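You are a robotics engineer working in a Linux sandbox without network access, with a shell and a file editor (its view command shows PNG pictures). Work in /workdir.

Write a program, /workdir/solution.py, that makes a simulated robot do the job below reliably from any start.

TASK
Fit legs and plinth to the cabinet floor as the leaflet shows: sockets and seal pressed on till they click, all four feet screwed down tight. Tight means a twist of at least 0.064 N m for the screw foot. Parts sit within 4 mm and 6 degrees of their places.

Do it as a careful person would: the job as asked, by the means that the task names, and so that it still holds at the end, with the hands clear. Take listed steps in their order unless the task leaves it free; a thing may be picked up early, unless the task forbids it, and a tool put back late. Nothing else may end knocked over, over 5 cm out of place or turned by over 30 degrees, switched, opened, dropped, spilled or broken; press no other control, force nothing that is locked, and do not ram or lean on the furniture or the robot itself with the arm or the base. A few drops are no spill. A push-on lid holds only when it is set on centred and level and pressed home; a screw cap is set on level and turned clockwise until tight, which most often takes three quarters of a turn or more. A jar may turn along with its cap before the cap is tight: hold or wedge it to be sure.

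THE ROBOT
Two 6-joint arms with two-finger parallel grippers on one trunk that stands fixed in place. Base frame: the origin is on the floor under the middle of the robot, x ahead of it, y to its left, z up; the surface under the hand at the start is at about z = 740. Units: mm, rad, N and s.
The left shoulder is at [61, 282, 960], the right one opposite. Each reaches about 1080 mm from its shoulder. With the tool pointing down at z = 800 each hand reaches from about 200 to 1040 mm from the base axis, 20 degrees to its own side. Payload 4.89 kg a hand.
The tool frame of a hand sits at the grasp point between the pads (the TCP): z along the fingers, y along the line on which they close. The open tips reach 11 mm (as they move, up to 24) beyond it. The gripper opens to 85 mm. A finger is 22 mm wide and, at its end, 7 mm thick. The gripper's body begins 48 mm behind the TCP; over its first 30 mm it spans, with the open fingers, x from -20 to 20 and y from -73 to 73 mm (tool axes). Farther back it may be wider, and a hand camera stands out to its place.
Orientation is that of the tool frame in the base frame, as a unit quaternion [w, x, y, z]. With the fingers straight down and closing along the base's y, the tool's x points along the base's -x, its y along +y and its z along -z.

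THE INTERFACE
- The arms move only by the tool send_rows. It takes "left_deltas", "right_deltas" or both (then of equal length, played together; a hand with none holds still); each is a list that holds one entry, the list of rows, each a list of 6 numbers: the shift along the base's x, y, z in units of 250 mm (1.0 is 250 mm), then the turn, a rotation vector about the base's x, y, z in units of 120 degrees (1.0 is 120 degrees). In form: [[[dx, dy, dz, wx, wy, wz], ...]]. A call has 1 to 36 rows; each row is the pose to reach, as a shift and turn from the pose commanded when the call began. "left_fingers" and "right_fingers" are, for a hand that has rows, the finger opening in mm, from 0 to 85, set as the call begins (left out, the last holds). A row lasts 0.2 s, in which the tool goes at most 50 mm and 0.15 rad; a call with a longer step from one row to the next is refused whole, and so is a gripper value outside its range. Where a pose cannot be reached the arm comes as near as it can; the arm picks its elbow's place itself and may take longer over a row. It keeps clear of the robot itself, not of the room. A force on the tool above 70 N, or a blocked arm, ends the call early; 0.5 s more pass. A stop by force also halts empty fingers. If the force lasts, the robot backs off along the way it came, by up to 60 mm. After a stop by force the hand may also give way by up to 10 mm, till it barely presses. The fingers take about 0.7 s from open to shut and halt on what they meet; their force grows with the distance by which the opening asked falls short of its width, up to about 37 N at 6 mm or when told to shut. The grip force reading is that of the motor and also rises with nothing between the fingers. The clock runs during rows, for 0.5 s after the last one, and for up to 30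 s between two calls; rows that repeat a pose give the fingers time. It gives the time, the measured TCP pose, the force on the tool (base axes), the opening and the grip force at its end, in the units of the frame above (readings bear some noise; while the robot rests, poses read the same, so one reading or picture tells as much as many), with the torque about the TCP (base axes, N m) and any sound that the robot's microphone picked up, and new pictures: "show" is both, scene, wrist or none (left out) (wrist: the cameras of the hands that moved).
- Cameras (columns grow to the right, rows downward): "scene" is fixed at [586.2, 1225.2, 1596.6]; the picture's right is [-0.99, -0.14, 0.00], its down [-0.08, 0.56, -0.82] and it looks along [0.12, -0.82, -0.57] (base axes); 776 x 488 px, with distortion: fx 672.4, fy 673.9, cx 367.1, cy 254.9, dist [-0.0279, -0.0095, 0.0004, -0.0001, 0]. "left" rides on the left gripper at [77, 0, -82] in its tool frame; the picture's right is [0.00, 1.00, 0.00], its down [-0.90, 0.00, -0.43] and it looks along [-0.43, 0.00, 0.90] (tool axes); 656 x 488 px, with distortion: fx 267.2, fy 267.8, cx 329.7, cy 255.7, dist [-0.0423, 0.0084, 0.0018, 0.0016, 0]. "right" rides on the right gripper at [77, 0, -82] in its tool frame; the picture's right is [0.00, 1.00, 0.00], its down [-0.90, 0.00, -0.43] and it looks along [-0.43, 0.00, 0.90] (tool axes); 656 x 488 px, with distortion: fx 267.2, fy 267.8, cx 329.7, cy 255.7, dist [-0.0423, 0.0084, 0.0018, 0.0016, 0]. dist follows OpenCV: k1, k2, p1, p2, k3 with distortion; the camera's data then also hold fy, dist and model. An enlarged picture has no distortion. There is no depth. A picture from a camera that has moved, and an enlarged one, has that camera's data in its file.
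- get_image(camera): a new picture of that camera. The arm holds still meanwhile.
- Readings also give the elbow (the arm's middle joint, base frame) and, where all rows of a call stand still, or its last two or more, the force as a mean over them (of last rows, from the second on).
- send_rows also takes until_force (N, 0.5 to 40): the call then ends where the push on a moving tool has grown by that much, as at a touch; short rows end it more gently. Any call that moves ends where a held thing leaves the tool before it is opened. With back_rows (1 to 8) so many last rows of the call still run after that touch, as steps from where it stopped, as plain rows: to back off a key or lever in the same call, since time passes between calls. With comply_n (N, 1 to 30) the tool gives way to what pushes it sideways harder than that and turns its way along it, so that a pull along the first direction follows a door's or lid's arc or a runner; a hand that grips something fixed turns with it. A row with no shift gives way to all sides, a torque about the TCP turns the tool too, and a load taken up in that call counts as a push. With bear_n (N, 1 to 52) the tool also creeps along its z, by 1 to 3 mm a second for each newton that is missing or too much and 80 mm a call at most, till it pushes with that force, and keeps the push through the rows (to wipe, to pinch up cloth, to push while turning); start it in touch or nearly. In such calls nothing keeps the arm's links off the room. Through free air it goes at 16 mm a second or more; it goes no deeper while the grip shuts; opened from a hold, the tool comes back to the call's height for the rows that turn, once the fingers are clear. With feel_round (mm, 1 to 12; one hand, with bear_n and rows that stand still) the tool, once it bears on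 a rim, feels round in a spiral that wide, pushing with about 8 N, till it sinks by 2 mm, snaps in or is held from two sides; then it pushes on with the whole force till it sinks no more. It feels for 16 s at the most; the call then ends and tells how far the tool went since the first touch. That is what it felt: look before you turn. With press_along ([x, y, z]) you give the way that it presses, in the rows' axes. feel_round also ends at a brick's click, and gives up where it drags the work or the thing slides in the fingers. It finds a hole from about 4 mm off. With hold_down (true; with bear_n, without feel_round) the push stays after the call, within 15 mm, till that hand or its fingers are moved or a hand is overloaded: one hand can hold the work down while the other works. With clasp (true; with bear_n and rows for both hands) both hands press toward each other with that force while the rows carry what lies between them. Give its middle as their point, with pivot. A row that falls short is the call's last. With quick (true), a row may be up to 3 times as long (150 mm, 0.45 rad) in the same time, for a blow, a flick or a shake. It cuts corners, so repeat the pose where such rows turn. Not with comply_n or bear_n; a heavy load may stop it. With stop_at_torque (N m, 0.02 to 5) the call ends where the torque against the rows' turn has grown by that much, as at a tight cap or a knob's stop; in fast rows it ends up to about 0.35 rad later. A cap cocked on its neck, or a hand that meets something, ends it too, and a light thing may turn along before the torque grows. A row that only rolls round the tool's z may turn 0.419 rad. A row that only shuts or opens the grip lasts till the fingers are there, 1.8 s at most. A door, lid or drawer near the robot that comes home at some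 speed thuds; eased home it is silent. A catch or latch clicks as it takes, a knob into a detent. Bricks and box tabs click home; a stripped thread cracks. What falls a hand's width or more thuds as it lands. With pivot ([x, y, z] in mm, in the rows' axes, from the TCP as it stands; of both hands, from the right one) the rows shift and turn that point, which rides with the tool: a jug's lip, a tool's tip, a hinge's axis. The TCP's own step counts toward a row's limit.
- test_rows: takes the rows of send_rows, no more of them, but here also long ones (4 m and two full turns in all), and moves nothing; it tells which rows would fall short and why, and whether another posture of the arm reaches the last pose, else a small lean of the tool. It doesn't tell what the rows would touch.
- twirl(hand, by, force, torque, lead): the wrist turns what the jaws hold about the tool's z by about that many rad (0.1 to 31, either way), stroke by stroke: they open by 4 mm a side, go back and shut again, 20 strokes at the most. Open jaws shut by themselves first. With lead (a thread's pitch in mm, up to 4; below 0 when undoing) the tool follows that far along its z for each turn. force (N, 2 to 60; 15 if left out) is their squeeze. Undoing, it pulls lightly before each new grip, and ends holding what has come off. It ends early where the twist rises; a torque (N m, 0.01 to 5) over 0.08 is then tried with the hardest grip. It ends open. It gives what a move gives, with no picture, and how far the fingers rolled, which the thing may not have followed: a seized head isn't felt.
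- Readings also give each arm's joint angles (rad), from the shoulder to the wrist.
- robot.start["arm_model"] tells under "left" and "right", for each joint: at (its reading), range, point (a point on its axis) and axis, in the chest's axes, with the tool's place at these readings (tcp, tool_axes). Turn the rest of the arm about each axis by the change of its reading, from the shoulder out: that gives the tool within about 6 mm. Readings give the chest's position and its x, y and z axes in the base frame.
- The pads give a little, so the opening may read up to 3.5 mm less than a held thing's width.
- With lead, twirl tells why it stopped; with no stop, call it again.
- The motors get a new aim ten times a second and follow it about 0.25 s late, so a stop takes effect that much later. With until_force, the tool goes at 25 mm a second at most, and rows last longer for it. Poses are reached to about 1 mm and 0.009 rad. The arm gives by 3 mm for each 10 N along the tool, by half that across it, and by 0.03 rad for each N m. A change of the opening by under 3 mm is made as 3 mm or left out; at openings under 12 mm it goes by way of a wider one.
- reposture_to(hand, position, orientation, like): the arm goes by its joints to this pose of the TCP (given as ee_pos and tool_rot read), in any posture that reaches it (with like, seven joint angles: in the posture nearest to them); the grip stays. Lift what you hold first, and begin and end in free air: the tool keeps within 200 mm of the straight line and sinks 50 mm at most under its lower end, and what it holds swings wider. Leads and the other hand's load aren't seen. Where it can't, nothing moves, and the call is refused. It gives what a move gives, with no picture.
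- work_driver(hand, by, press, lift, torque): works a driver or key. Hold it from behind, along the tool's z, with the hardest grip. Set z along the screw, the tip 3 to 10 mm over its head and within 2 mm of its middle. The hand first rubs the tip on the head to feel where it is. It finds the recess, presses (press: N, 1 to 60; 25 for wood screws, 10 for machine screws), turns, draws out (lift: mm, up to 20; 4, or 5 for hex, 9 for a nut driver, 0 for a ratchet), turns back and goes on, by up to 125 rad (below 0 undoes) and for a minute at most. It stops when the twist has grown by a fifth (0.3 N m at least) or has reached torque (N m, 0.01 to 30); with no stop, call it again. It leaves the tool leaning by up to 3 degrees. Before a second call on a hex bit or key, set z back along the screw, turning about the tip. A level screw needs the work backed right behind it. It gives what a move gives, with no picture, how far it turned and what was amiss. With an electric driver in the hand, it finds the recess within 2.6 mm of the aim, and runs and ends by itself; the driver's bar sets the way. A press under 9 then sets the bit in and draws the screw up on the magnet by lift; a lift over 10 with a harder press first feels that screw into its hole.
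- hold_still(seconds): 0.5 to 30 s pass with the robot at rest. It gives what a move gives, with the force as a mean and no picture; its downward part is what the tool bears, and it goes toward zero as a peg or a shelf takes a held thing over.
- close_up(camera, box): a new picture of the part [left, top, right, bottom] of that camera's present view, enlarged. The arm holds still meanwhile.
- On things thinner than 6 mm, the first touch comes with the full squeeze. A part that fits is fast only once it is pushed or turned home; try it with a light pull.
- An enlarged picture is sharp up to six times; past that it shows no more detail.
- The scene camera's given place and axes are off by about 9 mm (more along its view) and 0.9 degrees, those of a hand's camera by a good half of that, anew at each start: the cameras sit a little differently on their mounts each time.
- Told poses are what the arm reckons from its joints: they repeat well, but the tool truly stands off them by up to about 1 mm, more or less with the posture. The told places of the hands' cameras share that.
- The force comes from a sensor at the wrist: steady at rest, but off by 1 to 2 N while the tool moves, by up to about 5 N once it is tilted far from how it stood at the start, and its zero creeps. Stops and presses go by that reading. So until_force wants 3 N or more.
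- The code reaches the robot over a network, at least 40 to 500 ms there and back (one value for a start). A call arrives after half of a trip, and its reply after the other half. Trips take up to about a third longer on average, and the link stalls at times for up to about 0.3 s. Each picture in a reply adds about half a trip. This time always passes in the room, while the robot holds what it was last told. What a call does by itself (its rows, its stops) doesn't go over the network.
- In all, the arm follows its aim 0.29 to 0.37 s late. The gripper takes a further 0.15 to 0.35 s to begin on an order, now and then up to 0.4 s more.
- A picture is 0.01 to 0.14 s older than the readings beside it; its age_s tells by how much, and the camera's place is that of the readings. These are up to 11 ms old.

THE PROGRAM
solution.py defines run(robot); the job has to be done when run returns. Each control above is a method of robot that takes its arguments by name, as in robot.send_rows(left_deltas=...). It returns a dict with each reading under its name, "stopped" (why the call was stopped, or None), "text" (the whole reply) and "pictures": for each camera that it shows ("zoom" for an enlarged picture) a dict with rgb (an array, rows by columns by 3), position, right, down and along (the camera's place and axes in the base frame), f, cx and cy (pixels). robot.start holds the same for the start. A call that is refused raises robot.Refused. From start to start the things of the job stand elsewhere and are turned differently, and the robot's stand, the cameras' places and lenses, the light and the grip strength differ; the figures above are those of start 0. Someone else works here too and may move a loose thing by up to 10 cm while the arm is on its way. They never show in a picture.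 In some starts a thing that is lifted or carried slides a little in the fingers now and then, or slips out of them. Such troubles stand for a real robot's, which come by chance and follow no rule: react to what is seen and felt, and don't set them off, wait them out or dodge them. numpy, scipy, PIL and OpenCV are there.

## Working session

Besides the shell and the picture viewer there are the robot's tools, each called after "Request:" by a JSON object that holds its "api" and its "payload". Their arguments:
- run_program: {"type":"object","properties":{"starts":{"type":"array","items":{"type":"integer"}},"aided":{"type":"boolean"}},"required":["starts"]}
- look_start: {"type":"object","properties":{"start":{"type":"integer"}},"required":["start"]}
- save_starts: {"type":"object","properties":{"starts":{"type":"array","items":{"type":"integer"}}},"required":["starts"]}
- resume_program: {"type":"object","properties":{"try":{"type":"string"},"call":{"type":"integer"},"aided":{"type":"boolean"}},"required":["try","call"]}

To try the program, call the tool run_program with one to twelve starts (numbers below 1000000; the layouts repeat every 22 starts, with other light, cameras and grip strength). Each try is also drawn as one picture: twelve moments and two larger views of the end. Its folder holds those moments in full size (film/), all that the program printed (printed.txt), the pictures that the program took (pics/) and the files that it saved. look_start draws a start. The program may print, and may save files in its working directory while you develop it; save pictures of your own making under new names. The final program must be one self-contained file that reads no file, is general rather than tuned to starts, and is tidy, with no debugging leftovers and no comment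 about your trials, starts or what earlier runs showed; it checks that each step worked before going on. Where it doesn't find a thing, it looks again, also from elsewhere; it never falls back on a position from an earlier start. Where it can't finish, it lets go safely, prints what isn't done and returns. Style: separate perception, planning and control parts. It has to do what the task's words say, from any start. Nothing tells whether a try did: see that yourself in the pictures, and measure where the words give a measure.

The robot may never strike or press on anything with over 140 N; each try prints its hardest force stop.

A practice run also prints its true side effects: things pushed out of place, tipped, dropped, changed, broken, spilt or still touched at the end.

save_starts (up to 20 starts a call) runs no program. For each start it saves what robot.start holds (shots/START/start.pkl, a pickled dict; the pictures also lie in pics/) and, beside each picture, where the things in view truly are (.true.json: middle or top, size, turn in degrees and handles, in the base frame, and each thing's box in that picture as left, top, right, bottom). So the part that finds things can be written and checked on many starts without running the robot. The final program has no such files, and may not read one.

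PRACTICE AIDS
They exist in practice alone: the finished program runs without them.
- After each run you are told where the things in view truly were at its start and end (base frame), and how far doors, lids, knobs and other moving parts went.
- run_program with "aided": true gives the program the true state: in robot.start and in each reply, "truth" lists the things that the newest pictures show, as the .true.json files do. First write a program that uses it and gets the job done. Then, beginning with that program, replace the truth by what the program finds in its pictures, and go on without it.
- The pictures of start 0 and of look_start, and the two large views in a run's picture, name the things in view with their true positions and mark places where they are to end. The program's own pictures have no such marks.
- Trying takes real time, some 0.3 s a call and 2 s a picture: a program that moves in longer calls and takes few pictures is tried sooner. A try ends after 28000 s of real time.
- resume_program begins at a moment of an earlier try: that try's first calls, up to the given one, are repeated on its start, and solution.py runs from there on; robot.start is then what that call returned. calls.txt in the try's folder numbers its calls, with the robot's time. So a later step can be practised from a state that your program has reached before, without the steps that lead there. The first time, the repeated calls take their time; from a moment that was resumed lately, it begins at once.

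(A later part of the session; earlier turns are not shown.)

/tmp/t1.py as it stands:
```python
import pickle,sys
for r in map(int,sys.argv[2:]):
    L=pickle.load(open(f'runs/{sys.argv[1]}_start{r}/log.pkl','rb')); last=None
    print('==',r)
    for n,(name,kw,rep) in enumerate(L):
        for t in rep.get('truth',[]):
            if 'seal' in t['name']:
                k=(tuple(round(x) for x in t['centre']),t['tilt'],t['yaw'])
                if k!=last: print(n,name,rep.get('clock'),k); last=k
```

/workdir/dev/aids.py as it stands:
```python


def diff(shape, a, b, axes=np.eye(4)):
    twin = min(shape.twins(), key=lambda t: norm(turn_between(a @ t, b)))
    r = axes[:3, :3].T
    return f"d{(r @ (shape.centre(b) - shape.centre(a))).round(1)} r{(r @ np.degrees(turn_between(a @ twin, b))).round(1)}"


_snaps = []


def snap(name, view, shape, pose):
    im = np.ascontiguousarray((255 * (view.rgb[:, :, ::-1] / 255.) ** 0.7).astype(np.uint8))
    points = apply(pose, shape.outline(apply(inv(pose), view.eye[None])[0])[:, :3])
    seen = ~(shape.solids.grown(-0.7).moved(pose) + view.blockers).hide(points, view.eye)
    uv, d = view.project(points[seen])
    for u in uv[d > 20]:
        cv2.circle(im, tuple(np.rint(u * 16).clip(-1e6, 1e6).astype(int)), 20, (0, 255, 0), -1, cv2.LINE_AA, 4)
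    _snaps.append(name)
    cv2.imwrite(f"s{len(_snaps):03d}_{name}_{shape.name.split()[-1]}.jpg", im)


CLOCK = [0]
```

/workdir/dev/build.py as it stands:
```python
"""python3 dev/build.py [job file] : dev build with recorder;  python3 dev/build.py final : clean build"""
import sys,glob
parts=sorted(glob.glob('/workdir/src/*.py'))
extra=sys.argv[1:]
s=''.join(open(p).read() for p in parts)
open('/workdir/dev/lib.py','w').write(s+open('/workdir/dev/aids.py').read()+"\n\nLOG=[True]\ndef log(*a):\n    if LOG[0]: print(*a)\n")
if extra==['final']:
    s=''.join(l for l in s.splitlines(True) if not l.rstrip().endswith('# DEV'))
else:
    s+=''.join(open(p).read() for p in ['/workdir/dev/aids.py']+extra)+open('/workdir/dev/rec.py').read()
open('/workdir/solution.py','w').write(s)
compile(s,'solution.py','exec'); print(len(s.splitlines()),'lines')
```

Request:
{"api": "resume_program", "payload": {"try": "021_start96", "call": 309, "aided": true}}

```text
start 96: the program ran to its end; ended at 994 s after 95 calls; force stops 0; side effects: none; picture: runs/025_start96/film.png
truly, at the start (base frame, mm): leg tube middle [929.0, 334.0, 802.0], turned 75.0 degrees; leg tube middle [1014.0, 411.0, 756.0], turned -87.0 degrees; leg tube middle [1017.0, 221.0, 756.0], turned 90.0 degrees; leg tube middle [846.0, 575.0, 756.0], turned -177.0 degrees; plinth clip middle [836.0, 303.0, 764.0], turned 135.0 degrees; plinth clip middle [977.0, -129.0, 758.0], turned -179.0 degrees; plinth board middle [825.0, -374.0, 809.0], turned -15.0 degrees; leg socket middle [670.0, 470.0, 774.0], turned -90.0 degrees; screw foot middle [690.0, -138.0, 769.0], turned -90.0 degrees; leg socket middle [674.0, 311.0, 772.0], turned -163.0 degrees; screw foot middle [690.0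, -224.0, 769.0], turned -90.0 degrees; leg socket middle [752.0, 521.0, 766.0], turned -102.0 degrees; screw foot middle [879.0, -220.0, 769.0], turned -24.0 degrees; leg socket middle [755.0, 370.0, 774.0], turned -90.0 degrees; screw foot middle [785.0, -224.0, 769.0], turned -90.0 degrees; plinth seal middle [795.0, -285.0, 766.0], turned 0.0 degrees
truly, at the end (base frame, mm): leg tube middle [838.0, -30.0, 828.0], turned 90.0 degrees; leg tube middle [708.0, 170.0, 828.0], turned 0.0 degrees; leg tube middle [708.0, -30.0, 828.0], turned 90.0 degrees; leg tube middle [838.0, 170.0, 828.0], turned 90.0 degrees; plinth clip middle [832.0, 290.0, 764.0], turned 129.0 degrees; plinth clip middle [978.0, -129.0, 758.0], turned -179.0 degrees; plinth board middle [825.0, -374.0, 809.0], turned -15.0 degrees; leg socket middle [838.0, 169.0, 780.0], turned -90.0 degrees; screw foot middle [690.0, -138.0, 769.0], turned -90.0 degrees; leg socket middle [708.0, 170.0, 780.0], turned -90.0 degrees; screw foot middle [690.0, -224.0, 769.0], turned -90.0 degrees; leg socket middle [708.0, -30.0, 780.0], turned -90.0 degrees; screw foot middle [879.0, -220.0, 769.0], turned -24.0 degrees; leg socket middle [838.0, -31.0, 780.0], turned -90.0 degrees; screw foot middle [785.0, -224.0, 769.0], turned -90.0 degrees; plinth seal middle [795.0, -285.0, 766.0], turned 0.0 degrees
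Mishap: no way is found to bring a leg tube to its place.
Mishap: no way is found to bring a leg tube to its place.
left 9 8
[dev] real 365 s (robot 339, cpu 27), sim 994 s, calls 95, pictures 31
```

```bash
cd /workdir && cut -c1-160 runs/024_start120/dev.txt | head -40; echo; cut -c1-160 runs/025_start96/dev.txt | head -60; python3 /tmp/t1.py 2>/dev/null | head -0; grep -n "calibrated\|floor q" runs/021_start96/dev.txt | head
```

```text
TROUBLE no way is found to bring a plinth clip to its place 0
  search [937. 313. 767.] ['plinth clip']
  found plinth clip [936.9 313.3 767.5] lean 90 q 0.63
  from above left 0
  inspect q 0.71/201 d[ 0.4  0.8 -0.8] r[-0.1 -0.2  0.3]
    ! ["stopped in row 9 (left hand): the force on the tool changed by as much as was asked; the commanded pose now lies on the row's line"]
  dragged [-11.  28.   0.] [-10.5  25.6   0.6] [ 2.3 -4.3  8.3]
  search [937. 314. 767.] ['plinth clip']
  found plinth clip [929.5 332.  767.1] lean 90 q 0.64
plinth clip 1 [861 s]: left from [929. 332. 767.] tilt 90 cost 51.3 rest
  inspect q 0.71/198 d[ 0.3  0.8 -0. ] r[ 0.  -0.2  0.1]
  at grasp [1.2 0.  0.1]
  lifted 42.0 [ 0.4  0.7 -0.5]
  in hand q 0.71/152 d[-0.2 -0.4  0.7] r[-1.6  0.2  0. ]
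  in hand q 0.75/160 d[ 0.3  0.4 -0.4] r[-0.2  0.3 -0.2]
  inspect q 0.24/197 d[ 0.3 -0.5 -0. ] r[ 0.9  2.4 -1.5]
TROUBLE the plinth clip is not where it was thought to be 919.7
  search [824. 339. 785.] ['plinth clip']
  found plinth clip [814.  323.4 762.1] lean 1 q 0.73
plinth clip 1 [947 s]: left from [814. 323. 762.] tilt 0 cost 3.6 
  inspect q 0.80/189 d[ 0.4  0.2 -0.1] r[1.  0.5 0.5]
  at grasp [0.2 0.4 0.4]
  lifted 42.0 [ 0.1  0.2 -0.6]
  in hand q 0.76/178 d[-0.8 -0.1  0.2] r[-0.3 -0.4  0. ]
  in hand q 0.80/170 d[ 0.4 -0.8  0.1] r[ 0.1 -0.4  0.2]
  host q 0.83/97 d[0.5 0.4 0.3] r[ 0.1  0.2 -0. ]
  touch h -0.8 [0.4 0.1] [-0.3  0.6  1.9]
  inspect q 0.86/116 d[-0.5  0.4  0.2] r[ 0.2  0.2 -0.7]
  off seat d[0.1 0.7 0.2] r[ 0.2  0.2 -0.7]

TROUBLE no way is found to bring a leg tube to its place 0
  search [892. 337. 767.] ['leg tube']
  found leg tube [891.4 337.  766.8] lean 89 q 0.68
  from above left 0
  inspect q 0.75/225 d[ 0.4 -0.1  0.4] r[-0.7  0.2  0. ]
    ! ["stopped in row 9 (left hand): the force on the tool changed by as much as was asked; the commanded pose now lies on the row's line"]
  dragged [ 28. -11.   0.] [ 27.4 -10.7   0.4] [-1.4  0.8  7.4]
  search [892. 337. 767.] ['leg tube']
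  found leg tube [919.1 327.1 766.6] lean 90 q 0.67
TROUBLE no way is found to bring a leg tube to its place 838.8
  search [919. 327. 767.] ['leg tube']
  found leg tube [919.  327.1 766.7] lean 90 q 0.71
  from above left 0
  inspect q 0.76/226 d[0.2 0.  0.3] r[-0.1 -0.  -0. ]
    ! ["stopped in row 9 (left hand): the force on the tool changed by as much as was asked; the commanded pose now lies on the row's line"]
  dragged [ 11. -28.   0.] [ 10.9 -26.8  -2.9] [ 0.  -0.1  0.5]
  search [919. 327. 767.] ['leg tube']
  found leg tube [929.7 315.8 766.4] lean 89 q 0.66
leg tube 3 [907 s]: left from [930. 316. 766.] tilt 90 cost 11.6 
  inspect q 0.83/163 d[-0.9 -0.   0.6] r[-0.4 -0.5 -0. ]
  at grasp [-0.2  0.1  0.3]
  lifted 31.9 [ 0.2  0.3 -0.5]
  in hand q 0.76/153 d[-0.3 -0.4  0.4] r[0.4 0.7 0.6]
  in hand q 0.73/153 d[ 0.9 -0.4  0.2] r[-1.1 -0.9 -0.1]
  host q 0.89/87 d[-1.1 -0.4  0.1] r[-0.2 -0.   0.1]
    ! ["stopped in row 5 (left hand): the force on the tool changed by as much as was asked; the commanded pose now lies on the row's line"]
  touch h 20.4 [ 1.  -0.1] [ 0.7 -0.3  0.2]
    ! ['stopped in row 12 (left hand): it sank and bears again, or is held from two sides; the commanded pose is now the measured one']
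  feel h -0.0 [0.5 0.1] [1.  0.2 5.1]
  unloaded h -0.0 [0.6 0.1] [ 0.2 -0.3  0.6]
  inspect q 0.84/114 d[-0.7  0.1 -0.8] r[-0.5  0.2  0.1]
  off seat d[-0.8  0.3 -0.7] r[-0.4 -0.6  1.9]
3:calibrated right 5 [ 1.92 -4.92  4.43] [795.79  69.49 769.36]
4:calibrated left 5 [-1.4  -4.45  5.63] [795.18  69.4  768.6 ]
5:  floor q 0.84/1494 d[0.1 0.1 0. ] r[ 0.  -0.   0.1]
```

```bash
cd /workdir && python3 dev/make_resume.py && python3 dev/build.py dev/job_resume.py
```

```text
2626 lines
```

Request:
{"api": "resume_program", "payload": {"try": "022_start120", "call": 358, "aided": true}}

```text
start 120: the program ran to its end; ended at 938 s after 57 calls; force stops 0; side effects: none; picture: runs/026_start120/film.png
truly, at the start (base frame, mm): leg tube middle [805.0, 455.0, 802.0], turned 118.0 degrees; leg tube middle [1008.0, 537.0, 802.0], turned -76.0 degrees; leg tube middle [908.0, 390.0, 802.0], turned -165.0 degrees; leg tube middle [978.0, 309.0, 802.0], turned -130.0 degrees; plinth clip middle [994.0, 373.0, 764.0], turned 90.0 degrees; plinth clip middle [943.0, -175.0, 764.0], turned -176.0 degrees; plinth board middle [845.0, -284.0, 813.0], turned 180.0 degrees; leg socket middle [720.0, 520.0, 774.0], turned -90.0 degrees; screw foot middle [740.0, -88.0, 769.0], turned -90.0 degrees; leg socket middle [726.0, 394.0, 774.0], turned 119.0 degrees; screw foot middle [690.0, -162.0, 769.0], turned 11.0 degrees; leg socket middle [805.0, 520.0, 774.0], turned -90.0 degrees; screw foot middle [835.0, -88.0, 769.0], turned -90.0 degrees; leg socket middle [837.0, 311.0, 772.0], turned 6.0 degrees; screw foot middle [835.0, -174.0, 769.0], turned -90.0 degrees; plinth seal middle [845.0, -235.0, 766.0], turned 0.0 degrees
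truly, at the end (base frame, mm): leg tube middle [890.0, 20.0, 828.0], turned 90.0 degrees; leg tube middle [760.0, 221.0, 828.0], turned -90.0 degrees; leg tube middle [890.0, 220.0, 828.0], turned 180.0 degrees; leg tube middle [760.0, 20.0, 828.0], turned 180.0 degrees; plinth clip middle [903.0, 220.0, 812.0], turned -90.0 degrees; plinth clip middle [903.0, 20.0, 812.0], turned -90.0 degrees; plinth board middle [845.0, -284.0, 813.0], turned 180.0 degrees; leg socket middle [890.0, 220.0, 780.0], turned -90.0 degrees; screw foot middle [740.0, -88.0, 769.0], turned -90.0 degrees; leg socket middle [890.0, 20.0, 780.0], turned 90.0 degrees; screw foot middle [690.0, -162.0, 769.0], turned 11.0 degrees; leg socket middle [760.0, 220.0, 780.0], turned -90.0 degrees; screw foot middle [835.0, -88.0, 769.0], turned -90.0 degrees; leg socket middle [760.0, 20.0, 780.0], turned -90.0 degrees; screw foot middle [835.0, -174.0, 769.0], turned -90.0 degrees; plinth seal middle [845.0, -235.0, 766.0], turned 0.0 degrees
Mishap: the plinth clip is not where it was thought to be.
left 7 6
[dev] real 180 s (robot 159, cpu 21), sim 938 s, calls 57, pictures 17
```

```bash
cd /workdir && cut -c1-160 runs/026_start120/dev.txt | head -40
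```

```text
plinth clip 1 [0 s]: left from [937. 313. 767.] tilt 90 cost 70.0 rest
  inspect q 0.76/182 d[0.5 0.4 0.5] r[ 0.   0.8 -0.4]
  at grasp [ 0.5 -0.1  0.9]
  lifted 14.0 [ 0.3 -0.3 -1. ]
  in hand q 0.86/117 d[ 0.2 -0.3  0.1] r[ 0.2 -0.7 -0.1]
  in hand q 0.86/118 d[-0.  -0.6  0. ] r[ 0.1 -0.3 -0.2]
  inspect q 0.13/165 d[ 0.6  0.2 -0.5] r[ 0.9 -0.  -0.3]
TROUBLE the plinth clip is not where it was thought to be 860.4
  search [824. 340. 776.] ['plinth clip']
  found plinth clip [833.7 352.7 762.1] lean 1 q 0.71
plinth clip 1 [882 s]: left from [834. 353. 762.] tilt 0 cost 3.3 
  inspect q 0.85/189 d[-0.1  0.6 -0.2] r[-0.2 -0.6  0.3]
  at grasp [-0.6 -0.1 -0.5]
  lifted 40.8 [ 0.8  0.  -0.3]
  in hand q 0.80/169 d[-0.3 -1.1  0.1] r[ 0.6 -0.5 -0.7]
  in hand q 0.79/169 d[0.5 0.  0.2] r[ 0.2 -0.  -0.1]
  host q 0.88/111 d[0.4 0.6 0.3] r[-0.  0.  0.]
    ! ["stopped in row 27 (left hand): the force on the tool changed by as much as was asked; the commanded pose now lies on the row's lin"]
  touch h 1.1 [0.2 0.2] [-0.2  0.  -0.4]
  inspect q 0.87/87 d[-0.5 -0.1  0.3] r[0.1 0.  0. ]
  off seat d[-0.1  0.6  0.3] r[0.1 0.  0. ]
```

```bash
cd /workdir && cp -r src src_v9 && python3 dev/build.py && (OMP_NUM_THREADS=1 timeout 500 python3 dev/mock.py runs/013_start22 runs/013_start25 runs/013_start27 runs/013_start30 | cut -c1-420 & OMP_NUM_THREADS=1 timeout 500 python3 dev/mock.py runs/013_start35 runs/013_start36 runs/013_start28 runs/013_start24 | cut -c1-420; wait); rm -f s[0-9]*_*.jpg; python3 dev/build.py final; grep -nE "DEV|log\(|snap\(|CLOCK|diff\(thing" solution.py; awk 'length>100' solution.py | wc -l; python3 -m pyflakes solution.py 2>&1 | head
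```

```text
2596 lines
start35 [795. -30.] cpu 19s sim 1037s [] cr10:1 cl0:0 cl0:0 cl10:1 tr0:0 tl0:0 tl0:0 tl60:6 cr0:3 cl20:5 fr0:0 ^r0 fr10:0 ^l0 fr0:0 ^r0 fr0:0 ^l0 g3 p0 x3 or20x-22:2 g3 p0 x3 sr30x4:3 v79 g3 p0 [] ^r9
start36 [795.  69.] cpu 37s sim 1151s [] cr0:0 cl0:0 cl0:0 cl30:4 tl10:0 tl0:0 tl0:0 tl50:5 cl10:4 cr0:10>0 cl0:3 fr0:0 ^r0 fl0:0 ^l0 fl0:0 ^r0 fr90:8>74 fl10:2 ^l0 g3 p0 x3 or20x-42:8 g3 p0 x3 sl30x44:5 v84 g3 p0 [] ^l6
start28 [845. 170.] cpu 24s sim 1209s [] cl0:0 cl0:0 cl0:0 cl10:1 tl10:0 tl0:0 tl0:0 tl0:0 cl10:4 cr20:11>0 cl0:4 fl10:0 ^l1 fl0:0 ^l0 fl0:0 ^l0 fl10:0 ^l0 or0x-0:9>0 g3 p0 x3 ol40x4:3 sr0x0:14>0 g3 p0 x3 sl40x9:6 v70 g3 p0 [] ^l9
start24 [795. 169.] cpu 23s sim 1191s [] cl0:0 cl0:0 cl0:0 cl0:0 tl0:0 tl0:0 tl75:9 v64 tl105:14>90 tl60:6 cl0:3 cr60:14>0 cr40:5 fl0:0 ^l0 fl0:0 ^l0 fr0:0 ^l0 fl20:1 ^l0 or0x-0:5>0 g3 p0 x3 ol0x-0:0 g3 p0 x3 sl10x17:2 v57 g3 p0 [] ^l0
start22 [795. -31.] cpu 19s sim 1035s [] cr0:0 cl0:0 cr0:0 cl0:0 tl20:1 tl10:0 tl60:6 tl75:8 cr10:4 cr10:8 fr0:0 ^r0 fr10:0 ^l0 fr0:0 ^r0 fr0:0 ^l0 g3 p0 x3 or20x-22:2 g3 p0 x3 sr30x4:3 v79 g3 p0 [] ^r9
start25 [795.  70.] cpu 33s sim 1230s [] cl0:0 cl0:0 cl0:0 cl20:2 tl10:0 tl0:0 tl10:0 tl105:12>90 tl30:4 cl10:4 cr30:10>0 cl0:3 fr0:0 ^r0 fl0:0 ^l0 fr0:0 ^r0 fr105:9>74 fr30:3 ^l0 g3 p0 x3 or20x-42:8 g3 p0 x3 sl30x24:5 v79 g3 p0 [] ^l6
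start27 [795. -29.] cpu 31s sim 1152s [] cr0:0 cl0:0 cl0:0 cl10:1 tl20:3 tl40:4 tl105:13>90 tl50:5 tl105:15>90 tl50:5 cr0:4 cl0:4 fr0:0 ^r0 fl10:0 ^l0 fr0:0 ^r0 fr0:0 ^l0 g3 p0 x3 or20x-22:2 g3 p0 x3 sr30x4:3 v79 g3 p0 [] ^r9
start30 [794.  70.] cpu 40s sim 1251s [] cl0:0 cl0:0 cl0:0 cl0:0 tl10:0 tl30:4 tl105:13>90 tl60:6 tl120:14>90 tl60:6 cl10:4 cr60:14>0 cr30:4 fr0:0 ^r0 fl0:0 ^l0 fr0:0 ^r0 fr0:0 ^l0 g3 p0 x3 or20x-22:7 g3 p0 x3 sl30x24:5 v79 g3 p0 [] ^l6
2472 lines
777:    colours = np.log(colours[sight] + 6.0)
789:    colour = np.log(cv2.GaussianBlur(view.rgb.astype(np.float32), (0, 0), 0.7) + 6)
0
python3.13: No module named pyflakes
```

Request:
{"api": "run_program", "payload": {"starts": [132,133,134,135,136,137,138,139,140,141,142,143], "aided": false}}

```text
start 132: the program ran to its end; ended at 2073 s after 635 calls; force stops 0; side effects: none; picture: runs/027_start132/film.png
truly, at the start (base frame, mm): leg tube middle [856.0, 477.0, 756.0], turned -177.0 degrees; leg tube middle [974.0, 471.0, 756.0], turned 163.0 degrees; leg tube middle [807.0, 232.0, 802.0], turned -71.0 degrees; leg tube middle [929.0, 188.0, 802.0], turned -38.0 degrees; plinth clip middle [778.0, 178.0, 764.0], turned -90.0 degrees; plinth clip middle [948.0, -314.0, 764.0], turned 45.0 degrees; plinth board middle [795.0, -434.0, 813.0], turned -180.0 degrees; leg socket middle [670.0, 370.0, 774.0], turned -90.0 degrees; screw foot middle [690.0, -238.0, 769.0], turned -90.0 degrees; leg socket middle [648.0, 267.0, 774.0], turned -167.0 degrees; screw foot middle [690.0, -324.0, 769.0], turned -90.0 degrees; leg socket middle [773.0, 308.0, 774.0], turned 131.0 degrees; screw foot middle [785.0, -238.0, 769.0], turned -90.0 degrees; leg socket middle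 [678.0, 181.0, 772.0], turned 71.0 degrees; screw foot middle [765.0, -324.0, 769.0], turned 165.0 degrees; plinth seal middle [795.0, -385.0, 766.0], turned 0.0 degrees
truly, at the end (base frame, mm): leg tube middle [709.0, -129.0, 828.0], turned 88.0 degrees; leg tube middle [710.0, 71.0, 828.0], turned 91.0 degrees; leg tube middle [838.0, -130.0, 828.0], turned -92.0 degrees; leg tube middle [840.0, 70.0, 828.0], turned -92.0 degrees; plinth clip middle [853.0, 70.0, 812.0], turned -90.0 degrees; plinth clip middle [851.0, -130.0, 812.0], turned -90.0 degrees; plinth board middle [890.0, -32.0, 827.0], turned -91.0 degrees; leg socket middle [840.0, 70.0, 780.0], turned -90.0 degrees; screw foot middle [840.0, 70.0, 873.0], turned -61.0 degrees; leg socket middle [710.0, 71.0, 780.0], turned 90.0 degrees; screw foot middle [709.0, -129.0, 873.0], turned -32.0 degrees; leg socket middle [709.0, -129.0, 780.0], turned 90.0 degrees; screw foot middle [838.0, -130.0, 873.0], turned -92.0 degrees; leg socket middle [839.0, -130.0, 780.0], turned 90.0 degrees; screw foot middle [710.0, 71.0, 873.0], turned -133.0 degrees; plinth seal middle [904.0, -32.0, 881.0], turned 89.0 degrees
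All parts are fitted.

start 133: the program ran to its end; ended at 2041 s after 708 calls; force stops 0; side effects: none; picture: runs/027_start133/film.png
truly, at the start (base frame, mm): leg tube middle [641.0, 287.0, 802.0], turned -66.0 degrees; leg tube middle [921.0, 465.0, 805.0], turned -90.0 degrees; leg tube middle [758.0, 329.0, 802.0], turned -91.0 degrees; leg tube middle [972.0, 577.0, 756.0], turned 173.0 degrees; plinth clip middle [778.0, 278.0, 764.0], turned -90.0 degrees; plinth clip middle [965.0, -184.0, 763.0], turned 102.0 degrees; plinth board middle [795.0, -334.0, 813.0], turned 180.0 degrees; leg socket middle [670.0, 470.0, 774.0], turned -90.0 degrees; screw foot middle [690.0, -138.0, 769.0], turned -90.0 degrees; leg socket middle [670.0, 370.0, 774.0], turned -90.0 degrees; screw foot middle [631.0, -215.0, 769.0], turned 161.0 degrees; leg socket middle [778.0, 417.0, 774.0], turned 167.0 degrees; screw foot middle [869.0, -190.0, 769.0], turned -9.0 degrees; leg socket middle [949.0, 312.0, 772.0], turned -109.0 degrees; screw foot middle [792.0, -165.0, 769.0], turned -92.0 degrees; plinth seal middle [795.0, -285.0, 766.0], turned 0.0 degrees
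truly, at the end (base frame, mm): leg tube middle [840.0, -31.0, 828.0], turned -90.0 degrees; leg tube middle [841.0, 170.0, 828.0], turned -91.0 degrees; leg tube middle [710.0, -30.0, 828.0], turned -92.0 degrees; leg tube middle [711.0, 171.0, 828.0], turned 88.0 degrees; plinth clip middle [854.0, -31.0, 812.0], turned -89.0 degrees; plinth clip middle [855.0, 169.0, 812.0], turned -92.0 degrees; plinth board middle [894.0, 70.0, 827.0], turned -90.0 degrees; leg socket middle [711.0, 171.0, 780.0], turned -90.0 degrees; screw foot middle [840.0, -31.0, 873.0], turned -91.0 degrees; leg socket middle [840.0, -31.0, 780.0], turned -90.0 degrees; screw foot middle [841.0, 170.0, 873.0], turned -170.0 degrees; leg socket middle [710.0, -30.0, 780.0], turned 90.0 degrees; screw foot middle [711.0, 171.0, 873.0], turned 20.0 degrees; leg socket middle [841.0, 170.0, 780.0], turned -90.0 degrees; screw foot middle [710.0, -30.0, 873.0], turned -93.0 degrees; plinth seal middle [907.0, 70.0, 881.0], turned -90.0 degrees
Mishap: a plinth clip has moved.
Mishap: the plinth clip is not where it was thought to be.
All parts are fitted.

start 134: the program ran to its end; ended at 2306 s after 716 calls; force stops 0; side effects: none; picture: runs/027_start134/film.png
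truly, at the start (base frame, mm): leg tube middle [858.0, 354.0, 802.0], turned 35.0 degrees; leg tube middle [1030.0, 538.0, 756.0], turned 95.0 degrees; leg tube middle [916.0, 366.0, 802.0], turned -151.0 degrees; leg tube middle [1024.0, 411.0, 756.0], turned 83.0 degrees; plinth clip middle [682.0, 392.0, 764.0], turned -82.0 degrees; plinth clip middle [977.0, -74.0, 758.0], turned -163.0 degrees; plinth board middle [795.0, -234.0, 813.0], turned 180.0 degrees; leg socket middle [646.0, 588.0, 774.0], turned 158.0 degrees; screw foot middle [654.0, -36.0, 769.0], turned 113.0 degrees; leg socket middle [670.0, 470.0, 774.0], turned -90.0 degrees; screw foot middle [655.0, -122.0, 769.0], turned -34.0 degrees; leg socket middle [758.0, 556.0, 774.0], turned 95.0 degrees; screw foot middle [785.0, -38.0, 769.0], turned -90.0 degrees; leg socket middle [780.0, 462.0, 774.0], turned 152.0 degrees; screw foot middle [853.0, -122.0, 769.0], turned -72.0 degrees; plinth seal middle [795.0, -185.0, 766.0], turned 0.0 degrees
truly, at the end (base frame, mm): leg tube middle [839.0, 271.0, 828.0], turned -1.0 degrees; leg tube middle [709.0, 271.0, 828.0], turned 179.0 degrees; leg tube middle [838.0, 70.0, 828.0], turned 178.0 degrees; leg tube middle [708.0, 71.0, 828.0], turned 178.0 degrees; plinth clip middle [851.0, 70.0, 812.0], turned -92.0 degrees; plinth clip middle [852.0, 271.0, 812.0], turned -90.0 degrees; plinth board middle [891.0, 171.0, 827.0], turned -90.0 degrees; leg socket middle [838.0, 70.0, 780.0], turned 90.0 degrees; screw foot middle [708.0, 71.0, 873.0], turned 111.0 degrees; leg socket middle [839.0, 271.0, 780.0], turned -90.0 degrees; screw foot middle [839.0, 271.0, 873.0], turned -5.0 degrees; leg socket middle [709.0, 271.0, 780.0],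 turned 90.0 degrees; screw foot middle [838.0, 70.0, 873.0], turned -92.0 degrees; leg socket middle [708.0, 71.0, 780.0], turned 90.0 degrees; screw foot middle [709.0, 271.0, 873.0], turned -43.0 degrees; plinth seal middle [905.0, 170.0, 881.0], turned -90.0 degrees
All parts are fitted.

start 135: the program ran to its end; ended at 2042 s after 706 calls; force stops 0; side effects: none; picture: runs/027_start135/film.png
truly, at the start (base frame, mm): leg tube middle [657.0, 268.0, 802.0], turned 102.0 degrees; leg tube middle [1019.0, 319.0, 756.0], turned 93.0 degrees; leg tube middle [948.0, 261.0, 802.0], turned 59.0 degrees; leg tube middle [884.0, 309.0, 802.0], turned 149.0 degrees; plinth clip middle [778.0, 278.0, 764.0], turned -90.0 degrees; plinth clip middle [968.0, -226.0, 762.0], turned 97.0 degrees; plinth board middle [795.0, -334.0, 813.0], turned 180.0 degrees; leg socket middle [670.0, 470.0, 774.0], turned -90.0 degrees; screw foot middle [987.0, -45.0, 763.0], turned -87.0 degrees; leg socket middle [654.0, 325.0, 772.0], turned 13.0 degrees; screw foot middle [690.0, -224.0, 769.0], turned -90.0 degrees; leg socket middle [738.0, 535.0, 760.0], turned 171.0 degrees; screw foot middle [785.0, -138.0, 769.0], turned -90.0 degrees; leg socket middle [770.0, 400.0, 774.0], turned -161.0 degrees; screw foot middle [873.0, -155.0, 769.0], turned 100.0 degrees; plinth seal middle [795.0, -285.0, 766.0], turned 0.0 degrees
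truly, at the end (base frame, mm): leg tube middle [840.0, -31.0, 828.0], turned 89.0 degrees; leg tube middle [711.0, 170.0, 828.0], turned 178.0 degrees; leg tube middle [709.0, -30.0, 828.0], turned -2.0 degrees; leg tube middle [842.0, 169.0, 828.0], turned 180.0 degrees; plinth clip middle [853.0, -31.0, 812.0], turned -90.0 degrees; plinth clip middle [855.0, 168.0, 812.0], turned -92.0 degrees; plinth board middle [893.0, 69.0, 827.0], turned -91.0 degrees; leg socket middle [839.0, -31.0, 780.0], turned -90.0 degrees; screw foot middle [711.0, 170.0, 873.0], turned 78.0 degrees; leg socket middle [711.0, 170.0, 780.0], turned -90.0 degrees; screw foot middle [843.0, 169.0, 873.0], turned -61.0 degrees; leg socket middle [709.0, -30.0, 780.0], turned 90.0 degrees; screw foot middle [840.0, -31.0, 873.0], turned -91.0 degrees; leg socket middle [841.0, 169.0, 780.0], turned 90.0 degrees; screw foot middle [709.0, -30.0, 873.0], turned 101.0 degrees; plinth seal middle [905.0, 69.0, 881.0], turned -91.0 degrees
Mishap: the screw foot is not where it was thought to be.
All parts are fitted.

start 136: the program ran to its end; ended at 2070 s after 720 calls; force stops 0; side effects: none; picture: runs/027_start136/film.png
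truly, at the start (base frame, mm): leg tube middle [812.0, 354.0, 802.0], turned -2.0 degrees; leg tube middle [1018.0, 301.0, 756.0], turned 88.0 degrees; leg tube middle [745.0, 326.0, 802.0], turned -154.0 degrees; leg tube middle [927.0, 207.0, 802.0], turned -163.0 degrees; plinth clip middle [845.0, 164.0, 764.0], turned 107.0 degrees; plinth clip middle [883.0, -227.0, 764.0], turned 65.0 degrees; plinth board middle [795.0, -434.0, 813.0], turned 180.0 degrees; leg socket middle [724.0, 173.0, 772.0], turned 74.0 degrees; screw foot middle [690.0, -238.0, 769.0], turned -90.0 degrees; leg socket middle [627.0, 267.0, 766.0], turned 124.0 degrees; screw foot middle [690.0, -324.0, 769.0], turned -90.0 degrees; leg socket middle [729.0, 431.0, 766.0], turned -136.0 degrees; screw foot middle [785.0, -238.0, 769.0], turned -90.0 degrees; leg socket middle [606.0, 416.0, 760.0], turned -101.0 degrees; screw foot middle [785.0, -324.0, 769.0], turned -90.0 degrees; plinth seal middle [795.0, -385.0, 766.0], turned 0.0 degrees
truly, at the end (base frame, mm): leg tube middle [709.0, -130.0, 828.0], turned -2.0 degrees; leg tube middle [710.0, 70.0, 828.0], turned 88.0 degrees; leg tube middle [840.0, 69.0, 828.0], turned 179.0 degrees; leg tube middle [839.0, -131.0, 828.0], turned 178.0 degrees; plinth clip middle [853.0, 69.0, 812.0], turned -89.0 degrees; plinth clip middle [851.0, -130.0, 812.0], turned -89.0 degrees; plinth board middle [891.0, -31.0, 827.0], turned -90.0 degrees; leg socket middle [839.0, -131.0, 780.0], turned 90.0 degrees; screw foot middle [839.0, -131.0, 873.0], turned -91.0 degrees; leg socket middle [840.0, 69.0, 780.0], turned 90.0 degrees; screw foot middle [709.0, -130.0, 873.0], turned -32.0 degrees; leg socket middle [710.0, 70.0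, 780.0], turned -90.0 degrees; screw foot middle [840.0, 69.0, 873.0], turned -60.0 degrees; leg socket middle [709.0, -130.0, 780.0], turned -90.0 degrees; screw foot middle [710.0, 70.0, 873.0], turned -32.0 degrees; plinth seal middle [905.0, -31.0, 881.0], turned 90.0 degrees
Mishap: the leg socket did not come up with the hand.
All parts are fitted.

start 137: the program ran to its end; ended at 2233 s after 787 calls; force stops 0; side effects: none; picture: runs/027_start137/film.png
truly, at the start (base frame, mm): leg tube middle [826.0, 473.0, 756.0], turned -175.0 degrees; leg tube middle [1020.0, 369.0, 756.0], turned 103.0 degrees; leg tube middle [906.0, 470.0, 756.0], turned 1.0 degrees; leg tube middle [1036.0, 308.0, 756.0], turned -96.0 degrees; plinth clip middle [828.0, 164.0, 764.0], turned -74.0 degrees; plinth clip middle [880.0, -313.0, 764.0], turned -14.0 degrees; plinth board middle [795.0, -434.0, 813.0], turned 180.0 degrees; leg socket middle [714.0, 183.0, 772.0], turned -167.0 degrees; screw foot middle [690.0, -238.0, 769.0], turned -90.0 degrees; leg socket middle [670.0, 270.0, 774.0], turned -90.0 degrees; screw foot middle [639.0, -318.0, 769.0], turned -76.0 degrees; leg socket middle [959.0, 174.0, 772.0], turned 87.0 degrees; screw foot middle [785.0, -238.0, 769.0], turned -90.0 degrees; leg socket middle [768.0, 280.0, 774.0], turned -169.0 degrees; screw foot middle [785.0, -324.0, 769.0], turned -90.0 degrees; plinth seal middle [795.0, -385.0, 766.0], turned 0.0 degrees
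truly, at the end (base frame, mm): leg tube middle [838.0, -130.0, 828.0], turned 89.0 degrees; leg tube middle [708.0, -130.0, 828.0], turned 178.0 degrees; leg tube middle [840.0, 70.0, 828.0], turned 180.0 degrees; leg tube middle [710.0, 70.0, 828.0], turned 88.0 degrees; plinth clip middle [852.0, 70.0, 812.0], turned -92.0 degrees; plinth clip middle [851.0, -130.0, 812.0], turned -90.0 degrees; plinth board middle [889.0, -31.0, 827.0], turned -90.0 degrees; leg socket middle [838.0, -130.0, 780.0], turned 90.0 degrees; screw foot middle [838.0, -130.0, 873.0], turned -91.0 degrees; leg socket middle [708.0, -130.0, 780.0], turned -90.0 degrees; screw foot middle [840.0, 70.0, 873.0], turned -47.0 degrees; leg socket middle [710.0, 70.0, 780.0], turned 90.0 degrees; screw foot middle [708.0, -130.0, 873.0], turned -92.0 degrees; leg socket middle [840.0, 70.0, 780.0], turned 90.0 degrees; screw foot middle [710.0, 70.0, 873.0], turned -32.0 degrees; plinth seal middle [903.0, -31.0, 881.0], turned 90.0 degrees
Mishap: the left hand has lost what it held.
All parts are fitted.

start 138: the program ran to its end; ended at 2034 s after 767 calls; force stops 0; side effects: none; picture: runs/027_start138/film.png
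truly, at the start (base frame, mm): leg tube middle [849.0, 454.0, 802.0], turned -8.0 degrees; leg tube middle [876.0, 366.0, 802.0], turned -167.0 degrees; leg tube middle [802.0, 608.0, 802.0], turned -74.0 degrees; leg tube middle [844.0, 504.0, 802.0], turned 101.0 degrees; plinth clip middle [797.0, 388.0, 764.0], turned 114.0 degrees; plinth clip middle [949.0, -80.0, 764.0], turned 101.0 degrees; plinth board middle [845.0, -234.0, 813.0], turned 180.0 degrees; leg socket middle [721.0, 637.0, 760.0], turned -9.0 degrees; screw foot middle [740.0, -38.0, 769.0], turned -90.0 degrees; leg socket middle [658.0, 533.0, 765.0], turned -146.0 degrees; screw foot middle [740.0, -124.0, 769.0], turned -90.0 degrees; leg socket middle [974.0, 376.0, 772.0], turned -45.0 degrees; screw foot middle [835.0, -38.0, 769.0], turned -90.0 degrees; leg socket middle [704.0, 367.0, 772.0], turned 11.0 degrees; screw foot middle [835.0, -124.0, 769.0], turned -90.0 degrees; plinth seal middle [845.0, -185.0, 766.0], turned 0.0 degrees
truly, at the end (base frame, mm): leg tube middle [760.0, 270.0, 828.0], turned -2.0 degrees; leg tube middle [889.0, 69.0, 828.0], turned 180.0 degrees; leg tube middle [890.0, 269.0, 828.0], turned -92.0 degrees; leg tube middle [758.0, 70.0, 828.0], turned -2.0 degrees; plinth clip middle [902.0, 68.0, 812.0], turned -92.0 degrees; plinth clip middle [903.0, 269.0, 812.0], turned -92.0 degrees; plinth board middle [941.0, 169.0, 827.0], turned -90.0 degrees; leg socket middle [890.0, 269.0, 780.0], turned -90.0 degrees; screw foot middle [759.0, 270.0, 873.0], turned -36.0 degrees; leg socket middle [758.0, 70.0, 780.0], turned 90.0 degrees; screw foot middle [890.0, 269.0, 873.0], turned -61.0 degrees; leg socket middle [760.0, 270.0, 780.0],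 turned -90.0 degrees; screw foot middle [889.0, 69.0, 873.0], turned -91.0 degrees; leg socket middle [888.0, 69.0, 780.0], turned -90.0 degrees; screw foot middle [758.0, 70.0, 873.0], turned -123.0 degrees; plinth seal middle [955.0, 169.0, 881.0], turned -90.0 degrees
Mishap: the screw foot is not where it was thought to be.
All parts are fitted.

start 139: the program ran to its end; ended at 1991 s after 693 calls; force stops 0; side effects: none; picture: runs/027_start139/film.png
truly, at the start (base frame, mm): leg tube middle [791.0, 404.0, 802.0], turned 3.0 degrees; leg tube middle [839.0, 581.0, 756.0], turned -8.0 degrees; leg tube middle [731.0, 417.0, 802.0], turned -22.0 degrees; leg tube middle [1029.0, 437.0, 756.0], turned 89.0 degrees; plinth clip middle [806.0, 294.0, 764.0], turned -28.0 degrees; plinth clip middle [975.0, -138.0, 759.0], turned 180.0 degrees; plinth board middle [795.0, -334.0, 813.0], turned 180.0 degrees; leg socket middle [670.0, 470.0, 774.0], turned -90.0 degrees; screw foot middle [690.0, -138.0, 769.0], turned -90.0 degrees; leg socket middle [648.0, 287.0, 772.0], turned 164.0 degrees; screw foot middle [658.0, -226.0, 769.0], turned -91.0 degrees; leg socket middle [743.0, 509.0, 772.0], turned -154.0 degrees; screw foot middle [843.0, -137.0, 769.0], turned 140.0 degrees; leg socket middle [920.0, 311.0, 772.0], turned 102.0 degrees; screw foot middle [785.0, -224.0, 769.0], turned -90.0 degrees; plinth seal middle [795.0, -285.0, 766.0], turned 0.0 degrees
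truly, at the end (base frame, mm): leg tube middle [839.0, -31.0, 828.0], turned 0.0 degrees; leg tube middle [709.0, -30.0, 828.0], turned -92.0 degrees; leg tube middle [840.0, 169.0, 828.0], turned -2.0 degrees; leg tube middle [710.0, 171.0, 828.0], turned -2.0 degrees; plinth clip middle [853.0, -30.0, 812.0], turned -87.0 degrees; plinth clip middle [854.0, 170.0, 812.0], turned -90.0 degrees; plinth board middle [893.0, 71.0, 827.0], turned -90.0 degrees; leg socket middle [839.0, -31.0, 780.0], turned -90.0 degrees; screw foot middle [839.0, -31.0, 873.0], turned -89.0 degrees; leg socket middle [840.0, 170.0, 780.0], turned 90.0 degrees; screw foot middle [840.0, 169.0, 873.0], turned -71.0 degrees; leg socket middle [710.0, 171.0, 780.0], turned 90.0 degrees; screw foot middle [709.0, -30.0, 873.0], turned 139.0 degrees; leg socket middle [709.0, -30.0, 780.0], turned 90.0 degrees; screw foot middle [710.0, 171.0, 873.0], turned -91.0 degrees; plinth seal middle [905.0, 71.0, 881.0], turned -90.0 degrees
Mishap: the screw foot is not where it was thought to be.
All parts are fitted.

start 140: the program ran to its end; ended at 2193 s after 726 calls; force stops 0; side effects: none; picture: runs/027_start140/film.png
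truly, at the start (base frame, mm): leg tube middle [929.0, 334.0, 802.0], turned 75.0 degrees; leg tube middle [1014.0, 411.0, 756.0], turned -87.0 degrees; leg tube middle [1017.0, 221.0, 756.0], turned 90.0 degrees; leg tube middle [846.0, 575.0, 756.0], turned -177.0 degrees; plinth clip middle [836.0, 303.0, 764.0], turned 135.0 degrees; plinth clip middle [977.0, -129.0, 758.0], turned -179.0 degrees; plinth board middle [825.0, -374.0, 809.0], turned -15.0 degrees; leg socket middle [670.0, 470.0, 774.0], turned -90.0 degrees; screw foot middle [690.0, -138.0, 769.0], turned -90.0 degrees; leg socket middle [674.0, 311.0, 772.0], turned -163.0 degrees; screw foot middle [690.0, -224.0, 769.0], turned -90.0 degrees; leg socket middle [752.0, 521.0, 766.0], turned -102.0 degrees; screw foot middle [879.0, -220.0, 769.0], turned -24.0 degrees; leg socket middle [755.0, 370.0, 774.0], turned -90.0 degrees; screw foot middle [785.0, -224.0, 769.0], turned -90.0 degrees; plinth seal middle [795.0, -285.0, 766.0], turned 0.0 degrees
truly, at the end (base frame, mm): leg tube middle [839.0, -31.0, 828.0], turned 90.0 degrees; leg tube middle [709.0, -30.0, 828.0], turned -2.0 degrees; leg tube middle [710.0, 171.0, 828.0], turned 90.0 degrees; leg tube middle [841.0, 169.0, 828.0], turned 90.0 degrees; plinth clip middle [853.0, -31.0, 812.0], turned -90.0 degrees; plinth clip middle [855.0, 169.0, 812.0], turned -89.0 degrees; plinth board middle [893.0, 67.0, 827.0], turned -91.0 degrees; leg socket middle [841.0, 169.0, 780.0], turned -90.0 degrees; screw foot middle [839.0, -31.0, 873.0], turned -89.0 degrees; leg socket middle [839.0, -30.0, 780.0], turned 90.0 degrees; screw foot middle [842.0, 169.0, 873.0], turned -61.0 degrees; leg socket middle [709.0, -30.0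, 780.0], turned -90.0 degrees; screw foot middle [709.0, -30.0, 873.0], turned -25.0 degrees; leg socket middle [711.0, 171.0, 780.0], turned -90.0 degrees; screw foot middle [710.0, 171.0, 873.0], turned 0.0 degrees; plinth seal middle [907.0, 67.0, 881.0], turned -91.0 degrees
Mishap: the leg tube did not come up with the hand.
All parts are fitted.

start 141: the program ran to its end; ended at 1941 s after 714 calls; force stops 0; side effects: none; picture: runs/027_start141/film.png
truly, at the start (base frame, mm): leg tube middle [828.0, 481.0, 756.0], turned -179.0 degrees; leg tube middle [987.0, 226.0, 802.0], turned -57.0 degrees; leg tube middle [998.0, 485.0, 756.0], turned -3.0 degrees; leg tube middle [939.0, 157.0, 802.0], turned 41.0 degrees; plinth clip middle [750.0, 172.0, 764.0], turned 122.0 degrees; plinth clip middle [985.0, -321.0, 764.0], turned 171.0 degrees; plinth board middle [845.0, -434.0, 813.0], turned 180.0 degrees; leg socket middle [664.0, 407.0, 760.0], turned 65.0 degrees; screw foot middle [740.0, -238.0, 769.0], turned -90.0 degrees; leg socket middle [720.0, 270.0, 774.0], turned -90.0 degrees; screw foot middle [740.0, -324.0, 769.0], turned -90.0 degrees; leg socket middle [764.0, 372.0, 772.0], turned 90.0 degrees; screw foot middle [836.0, -253.0, 769.0], turned 99.0 degrees; leg socket middle [815.0, 261.0, 774.0], turned -31.0 degrees; screw foot middle [835.0, -324.0, 769.0], turned -90.0 degrees; plinth seal middle [845.0, -385.0, 766.0], turned 0.0 degrees
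truly, at the end (base frame, mm): leg tube middle [759.0, -130.0, 828.0], turned 88.0 degrees; leg tube middle [891.0, 69.0, 828.0], turned -90.0 degrees; leg tube middle [761.0, 70.0, 828.0], turned -2.0 degrees; leg tube middle [890.0, -131.0, 828.0], turned 0.0 degrees; plinth clip middle [905.0, 69.0, 812.0], turned -90.0 degrees; plinth clip middle [903.0, -131.0, 812.0], turned -91.0 degrees; plinth board middle [944.0, -33.0, 827.0], turned -90.0 degrees; leg socket middle [761.0, 70.0, 780.0], turned 90.0 degrees; screw foot middle [890.0, -131.0, 873.0], turned -91.0 degrees; leg socket middle [889.0, -131.0, 780.0], turned -90.0 degrees; screw foot middle [891.0, 69.0, 873.0], turned -30.0 degrees; leg socket middle [891.0, 69.0, 780.0], turned 90.0 degrees; screw foot middle [761.0, 70.0, 873.0], turned 128.0 degrees; leg socket middle [759.0, -130.0, 780.0], turned -90.0 degrees; screw foot middle [759.0, -130.0, 873.0], turned -32.0 degrees; plinth seal middle [957.0, -33.0, 881.0], turned 90.0 degrees
Mishap: the plinth board did not come up with the hand.
All parts are fitted.

start 142: the program ran to its end; ended at 2035 s after 706 calls; force stops 0; side effects: none; picture: runs/027_start142/film.png
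truly, at the start (base frame, mm): leg tube middle [805.0, 455.0, 802.0], turned 118.0 degrees; leg tube middle [1008.0, 537.0, 802.0], turned -76.0 degrees; leg tube middle [908.0, 390.0, 802.0], turned -165.0 degrees; leg tube middle [978.0, 309.0, 802.0], turned -130.0 degrees; plinth clip middle [994.0, 373.0, 764.0], turned 90.0 degrees; plinth clip middle [943.0, -175.0, 764.0], turned -176.0 degrees; plinth board middle [845.0, -284.0, 813.0], turned 180.0 degrees; leg socket middle [720.0, 520.0, 774.0], turned -90.0 degrees; screw foot middle [740.0, -88.0, 769.0], turned -90.0 degrees; leg socket middle [726.0, 394.0, 774.0], turned 119.0 degrees; screw foot middle [690.0, -162.0, 769.0], turned 11.0 degrees; leg socket middle [805.0, 520.0, 774.0], turned -90.0 degrees; screw foot middle [835.0, -88.0, 769.0], turned -90.0 degrees; leg socket middle [837.0, 311.0, 772.0], turned 6.0 degrees; screw foot middle [835.0, -174.0, 769.0], turned -90.0 degrees; plinth seal middle [845.0, -235.0, 766.0], turned 0.0 degrees
truly, at the end (base frame, mm): leg tube middle [889.0, 19.0, 829.0], turned 90.0 degrees; leg tube middle [761.0, 220.0, 828.0], turned -92.0 degrees; leg tube middle [891.0, 219.0, 828.0], turned 178.0 degrees; leg tube middle [759.0, 21.0, 828.0], turned 178.0 degrees; plinth clip middle [904.0, 219.0, 812.0], turned -90.0 degrees; plinth clip middle [902.0, 18.0, 813.0], turned -94.0 degrees; plinth board middle [943.0, 116.0, 827.0], turned -91.0 degrees; leg socket middle [891.0, 219.0, 780.0], turned -90.0 degrees; screw foot middle [891.0, 219.0, 873.0], turned -62.0 degrees; leg socket middle [889.0, 19.0, 781.0], turned 90.0 degrees; screw foot middle [759.0, 21.0, 873.0], turned 8.0 degrees; leg socket middle [761.0, 220.0, 780.0],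 turned -90.0 degrees; screw foot middle [889.0, 19.0, 874.0], turned -90.0 degrees; leg socket middle [759.0, 21.0, 780.0], turned -90.0 degrees; screw foot middle [761.0, 220.0, 873.0], turned -61.0 degrees; plinth seal middle [957.0, 116.0, 881.0], turned -90.0 degrees
Mishap: the leg socket is not where it was thought to be.
All parts are fitted.

start 143: the program ran to its end; ended at 2184 s after 686 calls; force stops 0; side effects: none; picture: runs/027_start143/film.png
truly, at the start (base frame, mm): leg tube middle [866.0, 483.0, 756.0], turned -17.0 degrees; leg tube middle [916.0, 471.0, 756.0], turned -2.0 degrees; leg tube middle [880.0, 204.0, 802.0], turned -23.0 degrees; leg tube middle [948.0, 210.0, 802.0], turned 34.0 degrees; plinth clip middle [685.0, 173.0, 764.0], turned -148.0 degrees; plinth clip middle [866.0, -230.0, 764.0], turned 73.0 degrees; plinth board middle [795.0, -434.0, 813.0], turned 180.0 degrees; leg socket middle [670.0, 370.0, 774.0], turned -90.0 degrees; screw foot middle [657.0, -231.0, 769.0], turned -9.0 degrees; leg socket middle [670.0, 270.0, 774.0], turned -90.0 degrees; screw foot middle [690.0, -324.0, 769.0], turned -90.0 degrees; leg socket middle [755.0, 370.0, 774.0], turned -90.0 degrees; screw foot middle [742.0, -248.0, 769.0], turned -16.0 degrees; leg socket middle [811.0, 198.0, 772.0], turned -108.0 degrees; screw foot middle [769.0, -325.0, 769.0], turned -6.0 degrees; plinth seal middle [795.0, -385.0, 766.0], turned 0.0 degrees
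truly, at the end (base frame, mm): leg tube middle [711.0, 71.0, 828.0], turned -2.0 degrees; leg tube middle [709.0, -130.0, 828.0], turned -2.0 degrees; leg tube middle [841.0, 69.0, 828.0], turned 0.0 degrees; leg tube middle [839.0, -130.0, 828.0], turned -2.0 degrees; plinth clip middle [852.0, -131.0, 812.0], turned -91.0 degrees; plinth clip middle [855.0, 70.0, 812.0], turned -88.0 degrees; plinth board middle [893.0, -29.0, 827.0], turned -91.0 degrees; leg socket middle [711.0, 71.0, 780.0], turned -90.0 degrees; screw foot middle [839.0, -130.0, 873.0], turned -14.0 degrees; leg socket middle [839.0, -130.0, 780.0], turned -90.0 degrees; screw foot middle [709.0, -129.0, 873.0], turned -30.0 degrees; leg socket middle [709.0, -130.0, 780.0], turned -90.0 degrees; screw foot middle [841.0, 70.0, 873.0], turned 15.0 degrees; leg socket middle [841.0, 69.0, 780.0], turned -90.0 degrees; screw foot middle [711.0, 71.0, 873.0], turned 52.0 degrees; plinth seal middle [907.0, -30.0, 881.0], turned 89.0 degrees
All parts are fitted.
```

```bash
cd /workdir && cp solution.py dev/solution_run027.py && ls runs/027_start142 runs/027_start142/film && cat runs/027_start142/printed.txt && grep -vE "send_rows$|get_image$|close_up$" runs/027_start142/calls.txt | head -30; cat dev/endstate.py | head -40
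```

```text
runs/027_start142:
calls.txt
film
film.png
pics
printed.txt
solution.py

runs/027_start142/film:
00_0s.png
01_34s.png
02_113s.png
03_178s.png
04_279s.png
05_447s.png
06_626s.png
07_1000s.png
08_1192s.png
09_1423s.png
10_1760s.png
11_2035s.png
Mishap: the leg socket is not where it was thought to be.
All parts are fitted.
389 964.8 s twirl
392 999.9 s twirl
395 1034.8 s twirl
398 1051.3 s twirl
434 1157.8 s twirl
437 1191.8 s twirl
440 1225.3 s twirl
443 1241.2 s twirl
482 1355.8 s twirl
485 1389.1 s twirl
488 1422.8 s twirl
491 1438.4 s twirl
527 1548.2 s twirl
530 1582.6 s twirl
533 1616.9 s twirl
536 1632.4 s twirl
"""true end state of aided runs: each part's offset from its place on the floor"""
import sys; sys.path.insert(0,'/workdir/dev')
from data import *
for run in sys.argv[1:]:
    L=pickle.load(open(run+'/log.pkl','rb')); last={}; socks={}
    for _,_,r in L:
        for t in r.get('truth',[]):
            if any(w in t['name'] for w in('board','seal')): last[t['name']]=t
    for _,_,r in L[-40:]:
        for t in r.get('truth',[]):
            if 'socket' in t['name']: socks[tuple(np.round(np.array(t['centre'][:2])/20+.3))]=t['centre']
    S=np.array(list(socks.values()))
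    if len(S)<2: continue
    F=S[S[:,0]>S[:,0].max()-30]; f=np.array([F[:,0].mean()-45,(F[:,1].max()+F[:,1].min())/2]); b=last['plinth board']; s=last['plinth seal']
    d=lambda t,o: t['centre'][:2]-f-o
    g=[l.split('r[')[1][:-1] for l in open(run+'/dev.txt').read().splitlines() if 'gauge board' in l]
    print(run[5:],'floor',f,'board',d(b,(97,0)),b['yaw'],b['tilt'],'seal',d(s,(111,0)),s['centre'][2],s['tilt'],'|',g[:1],g[-1:])
```

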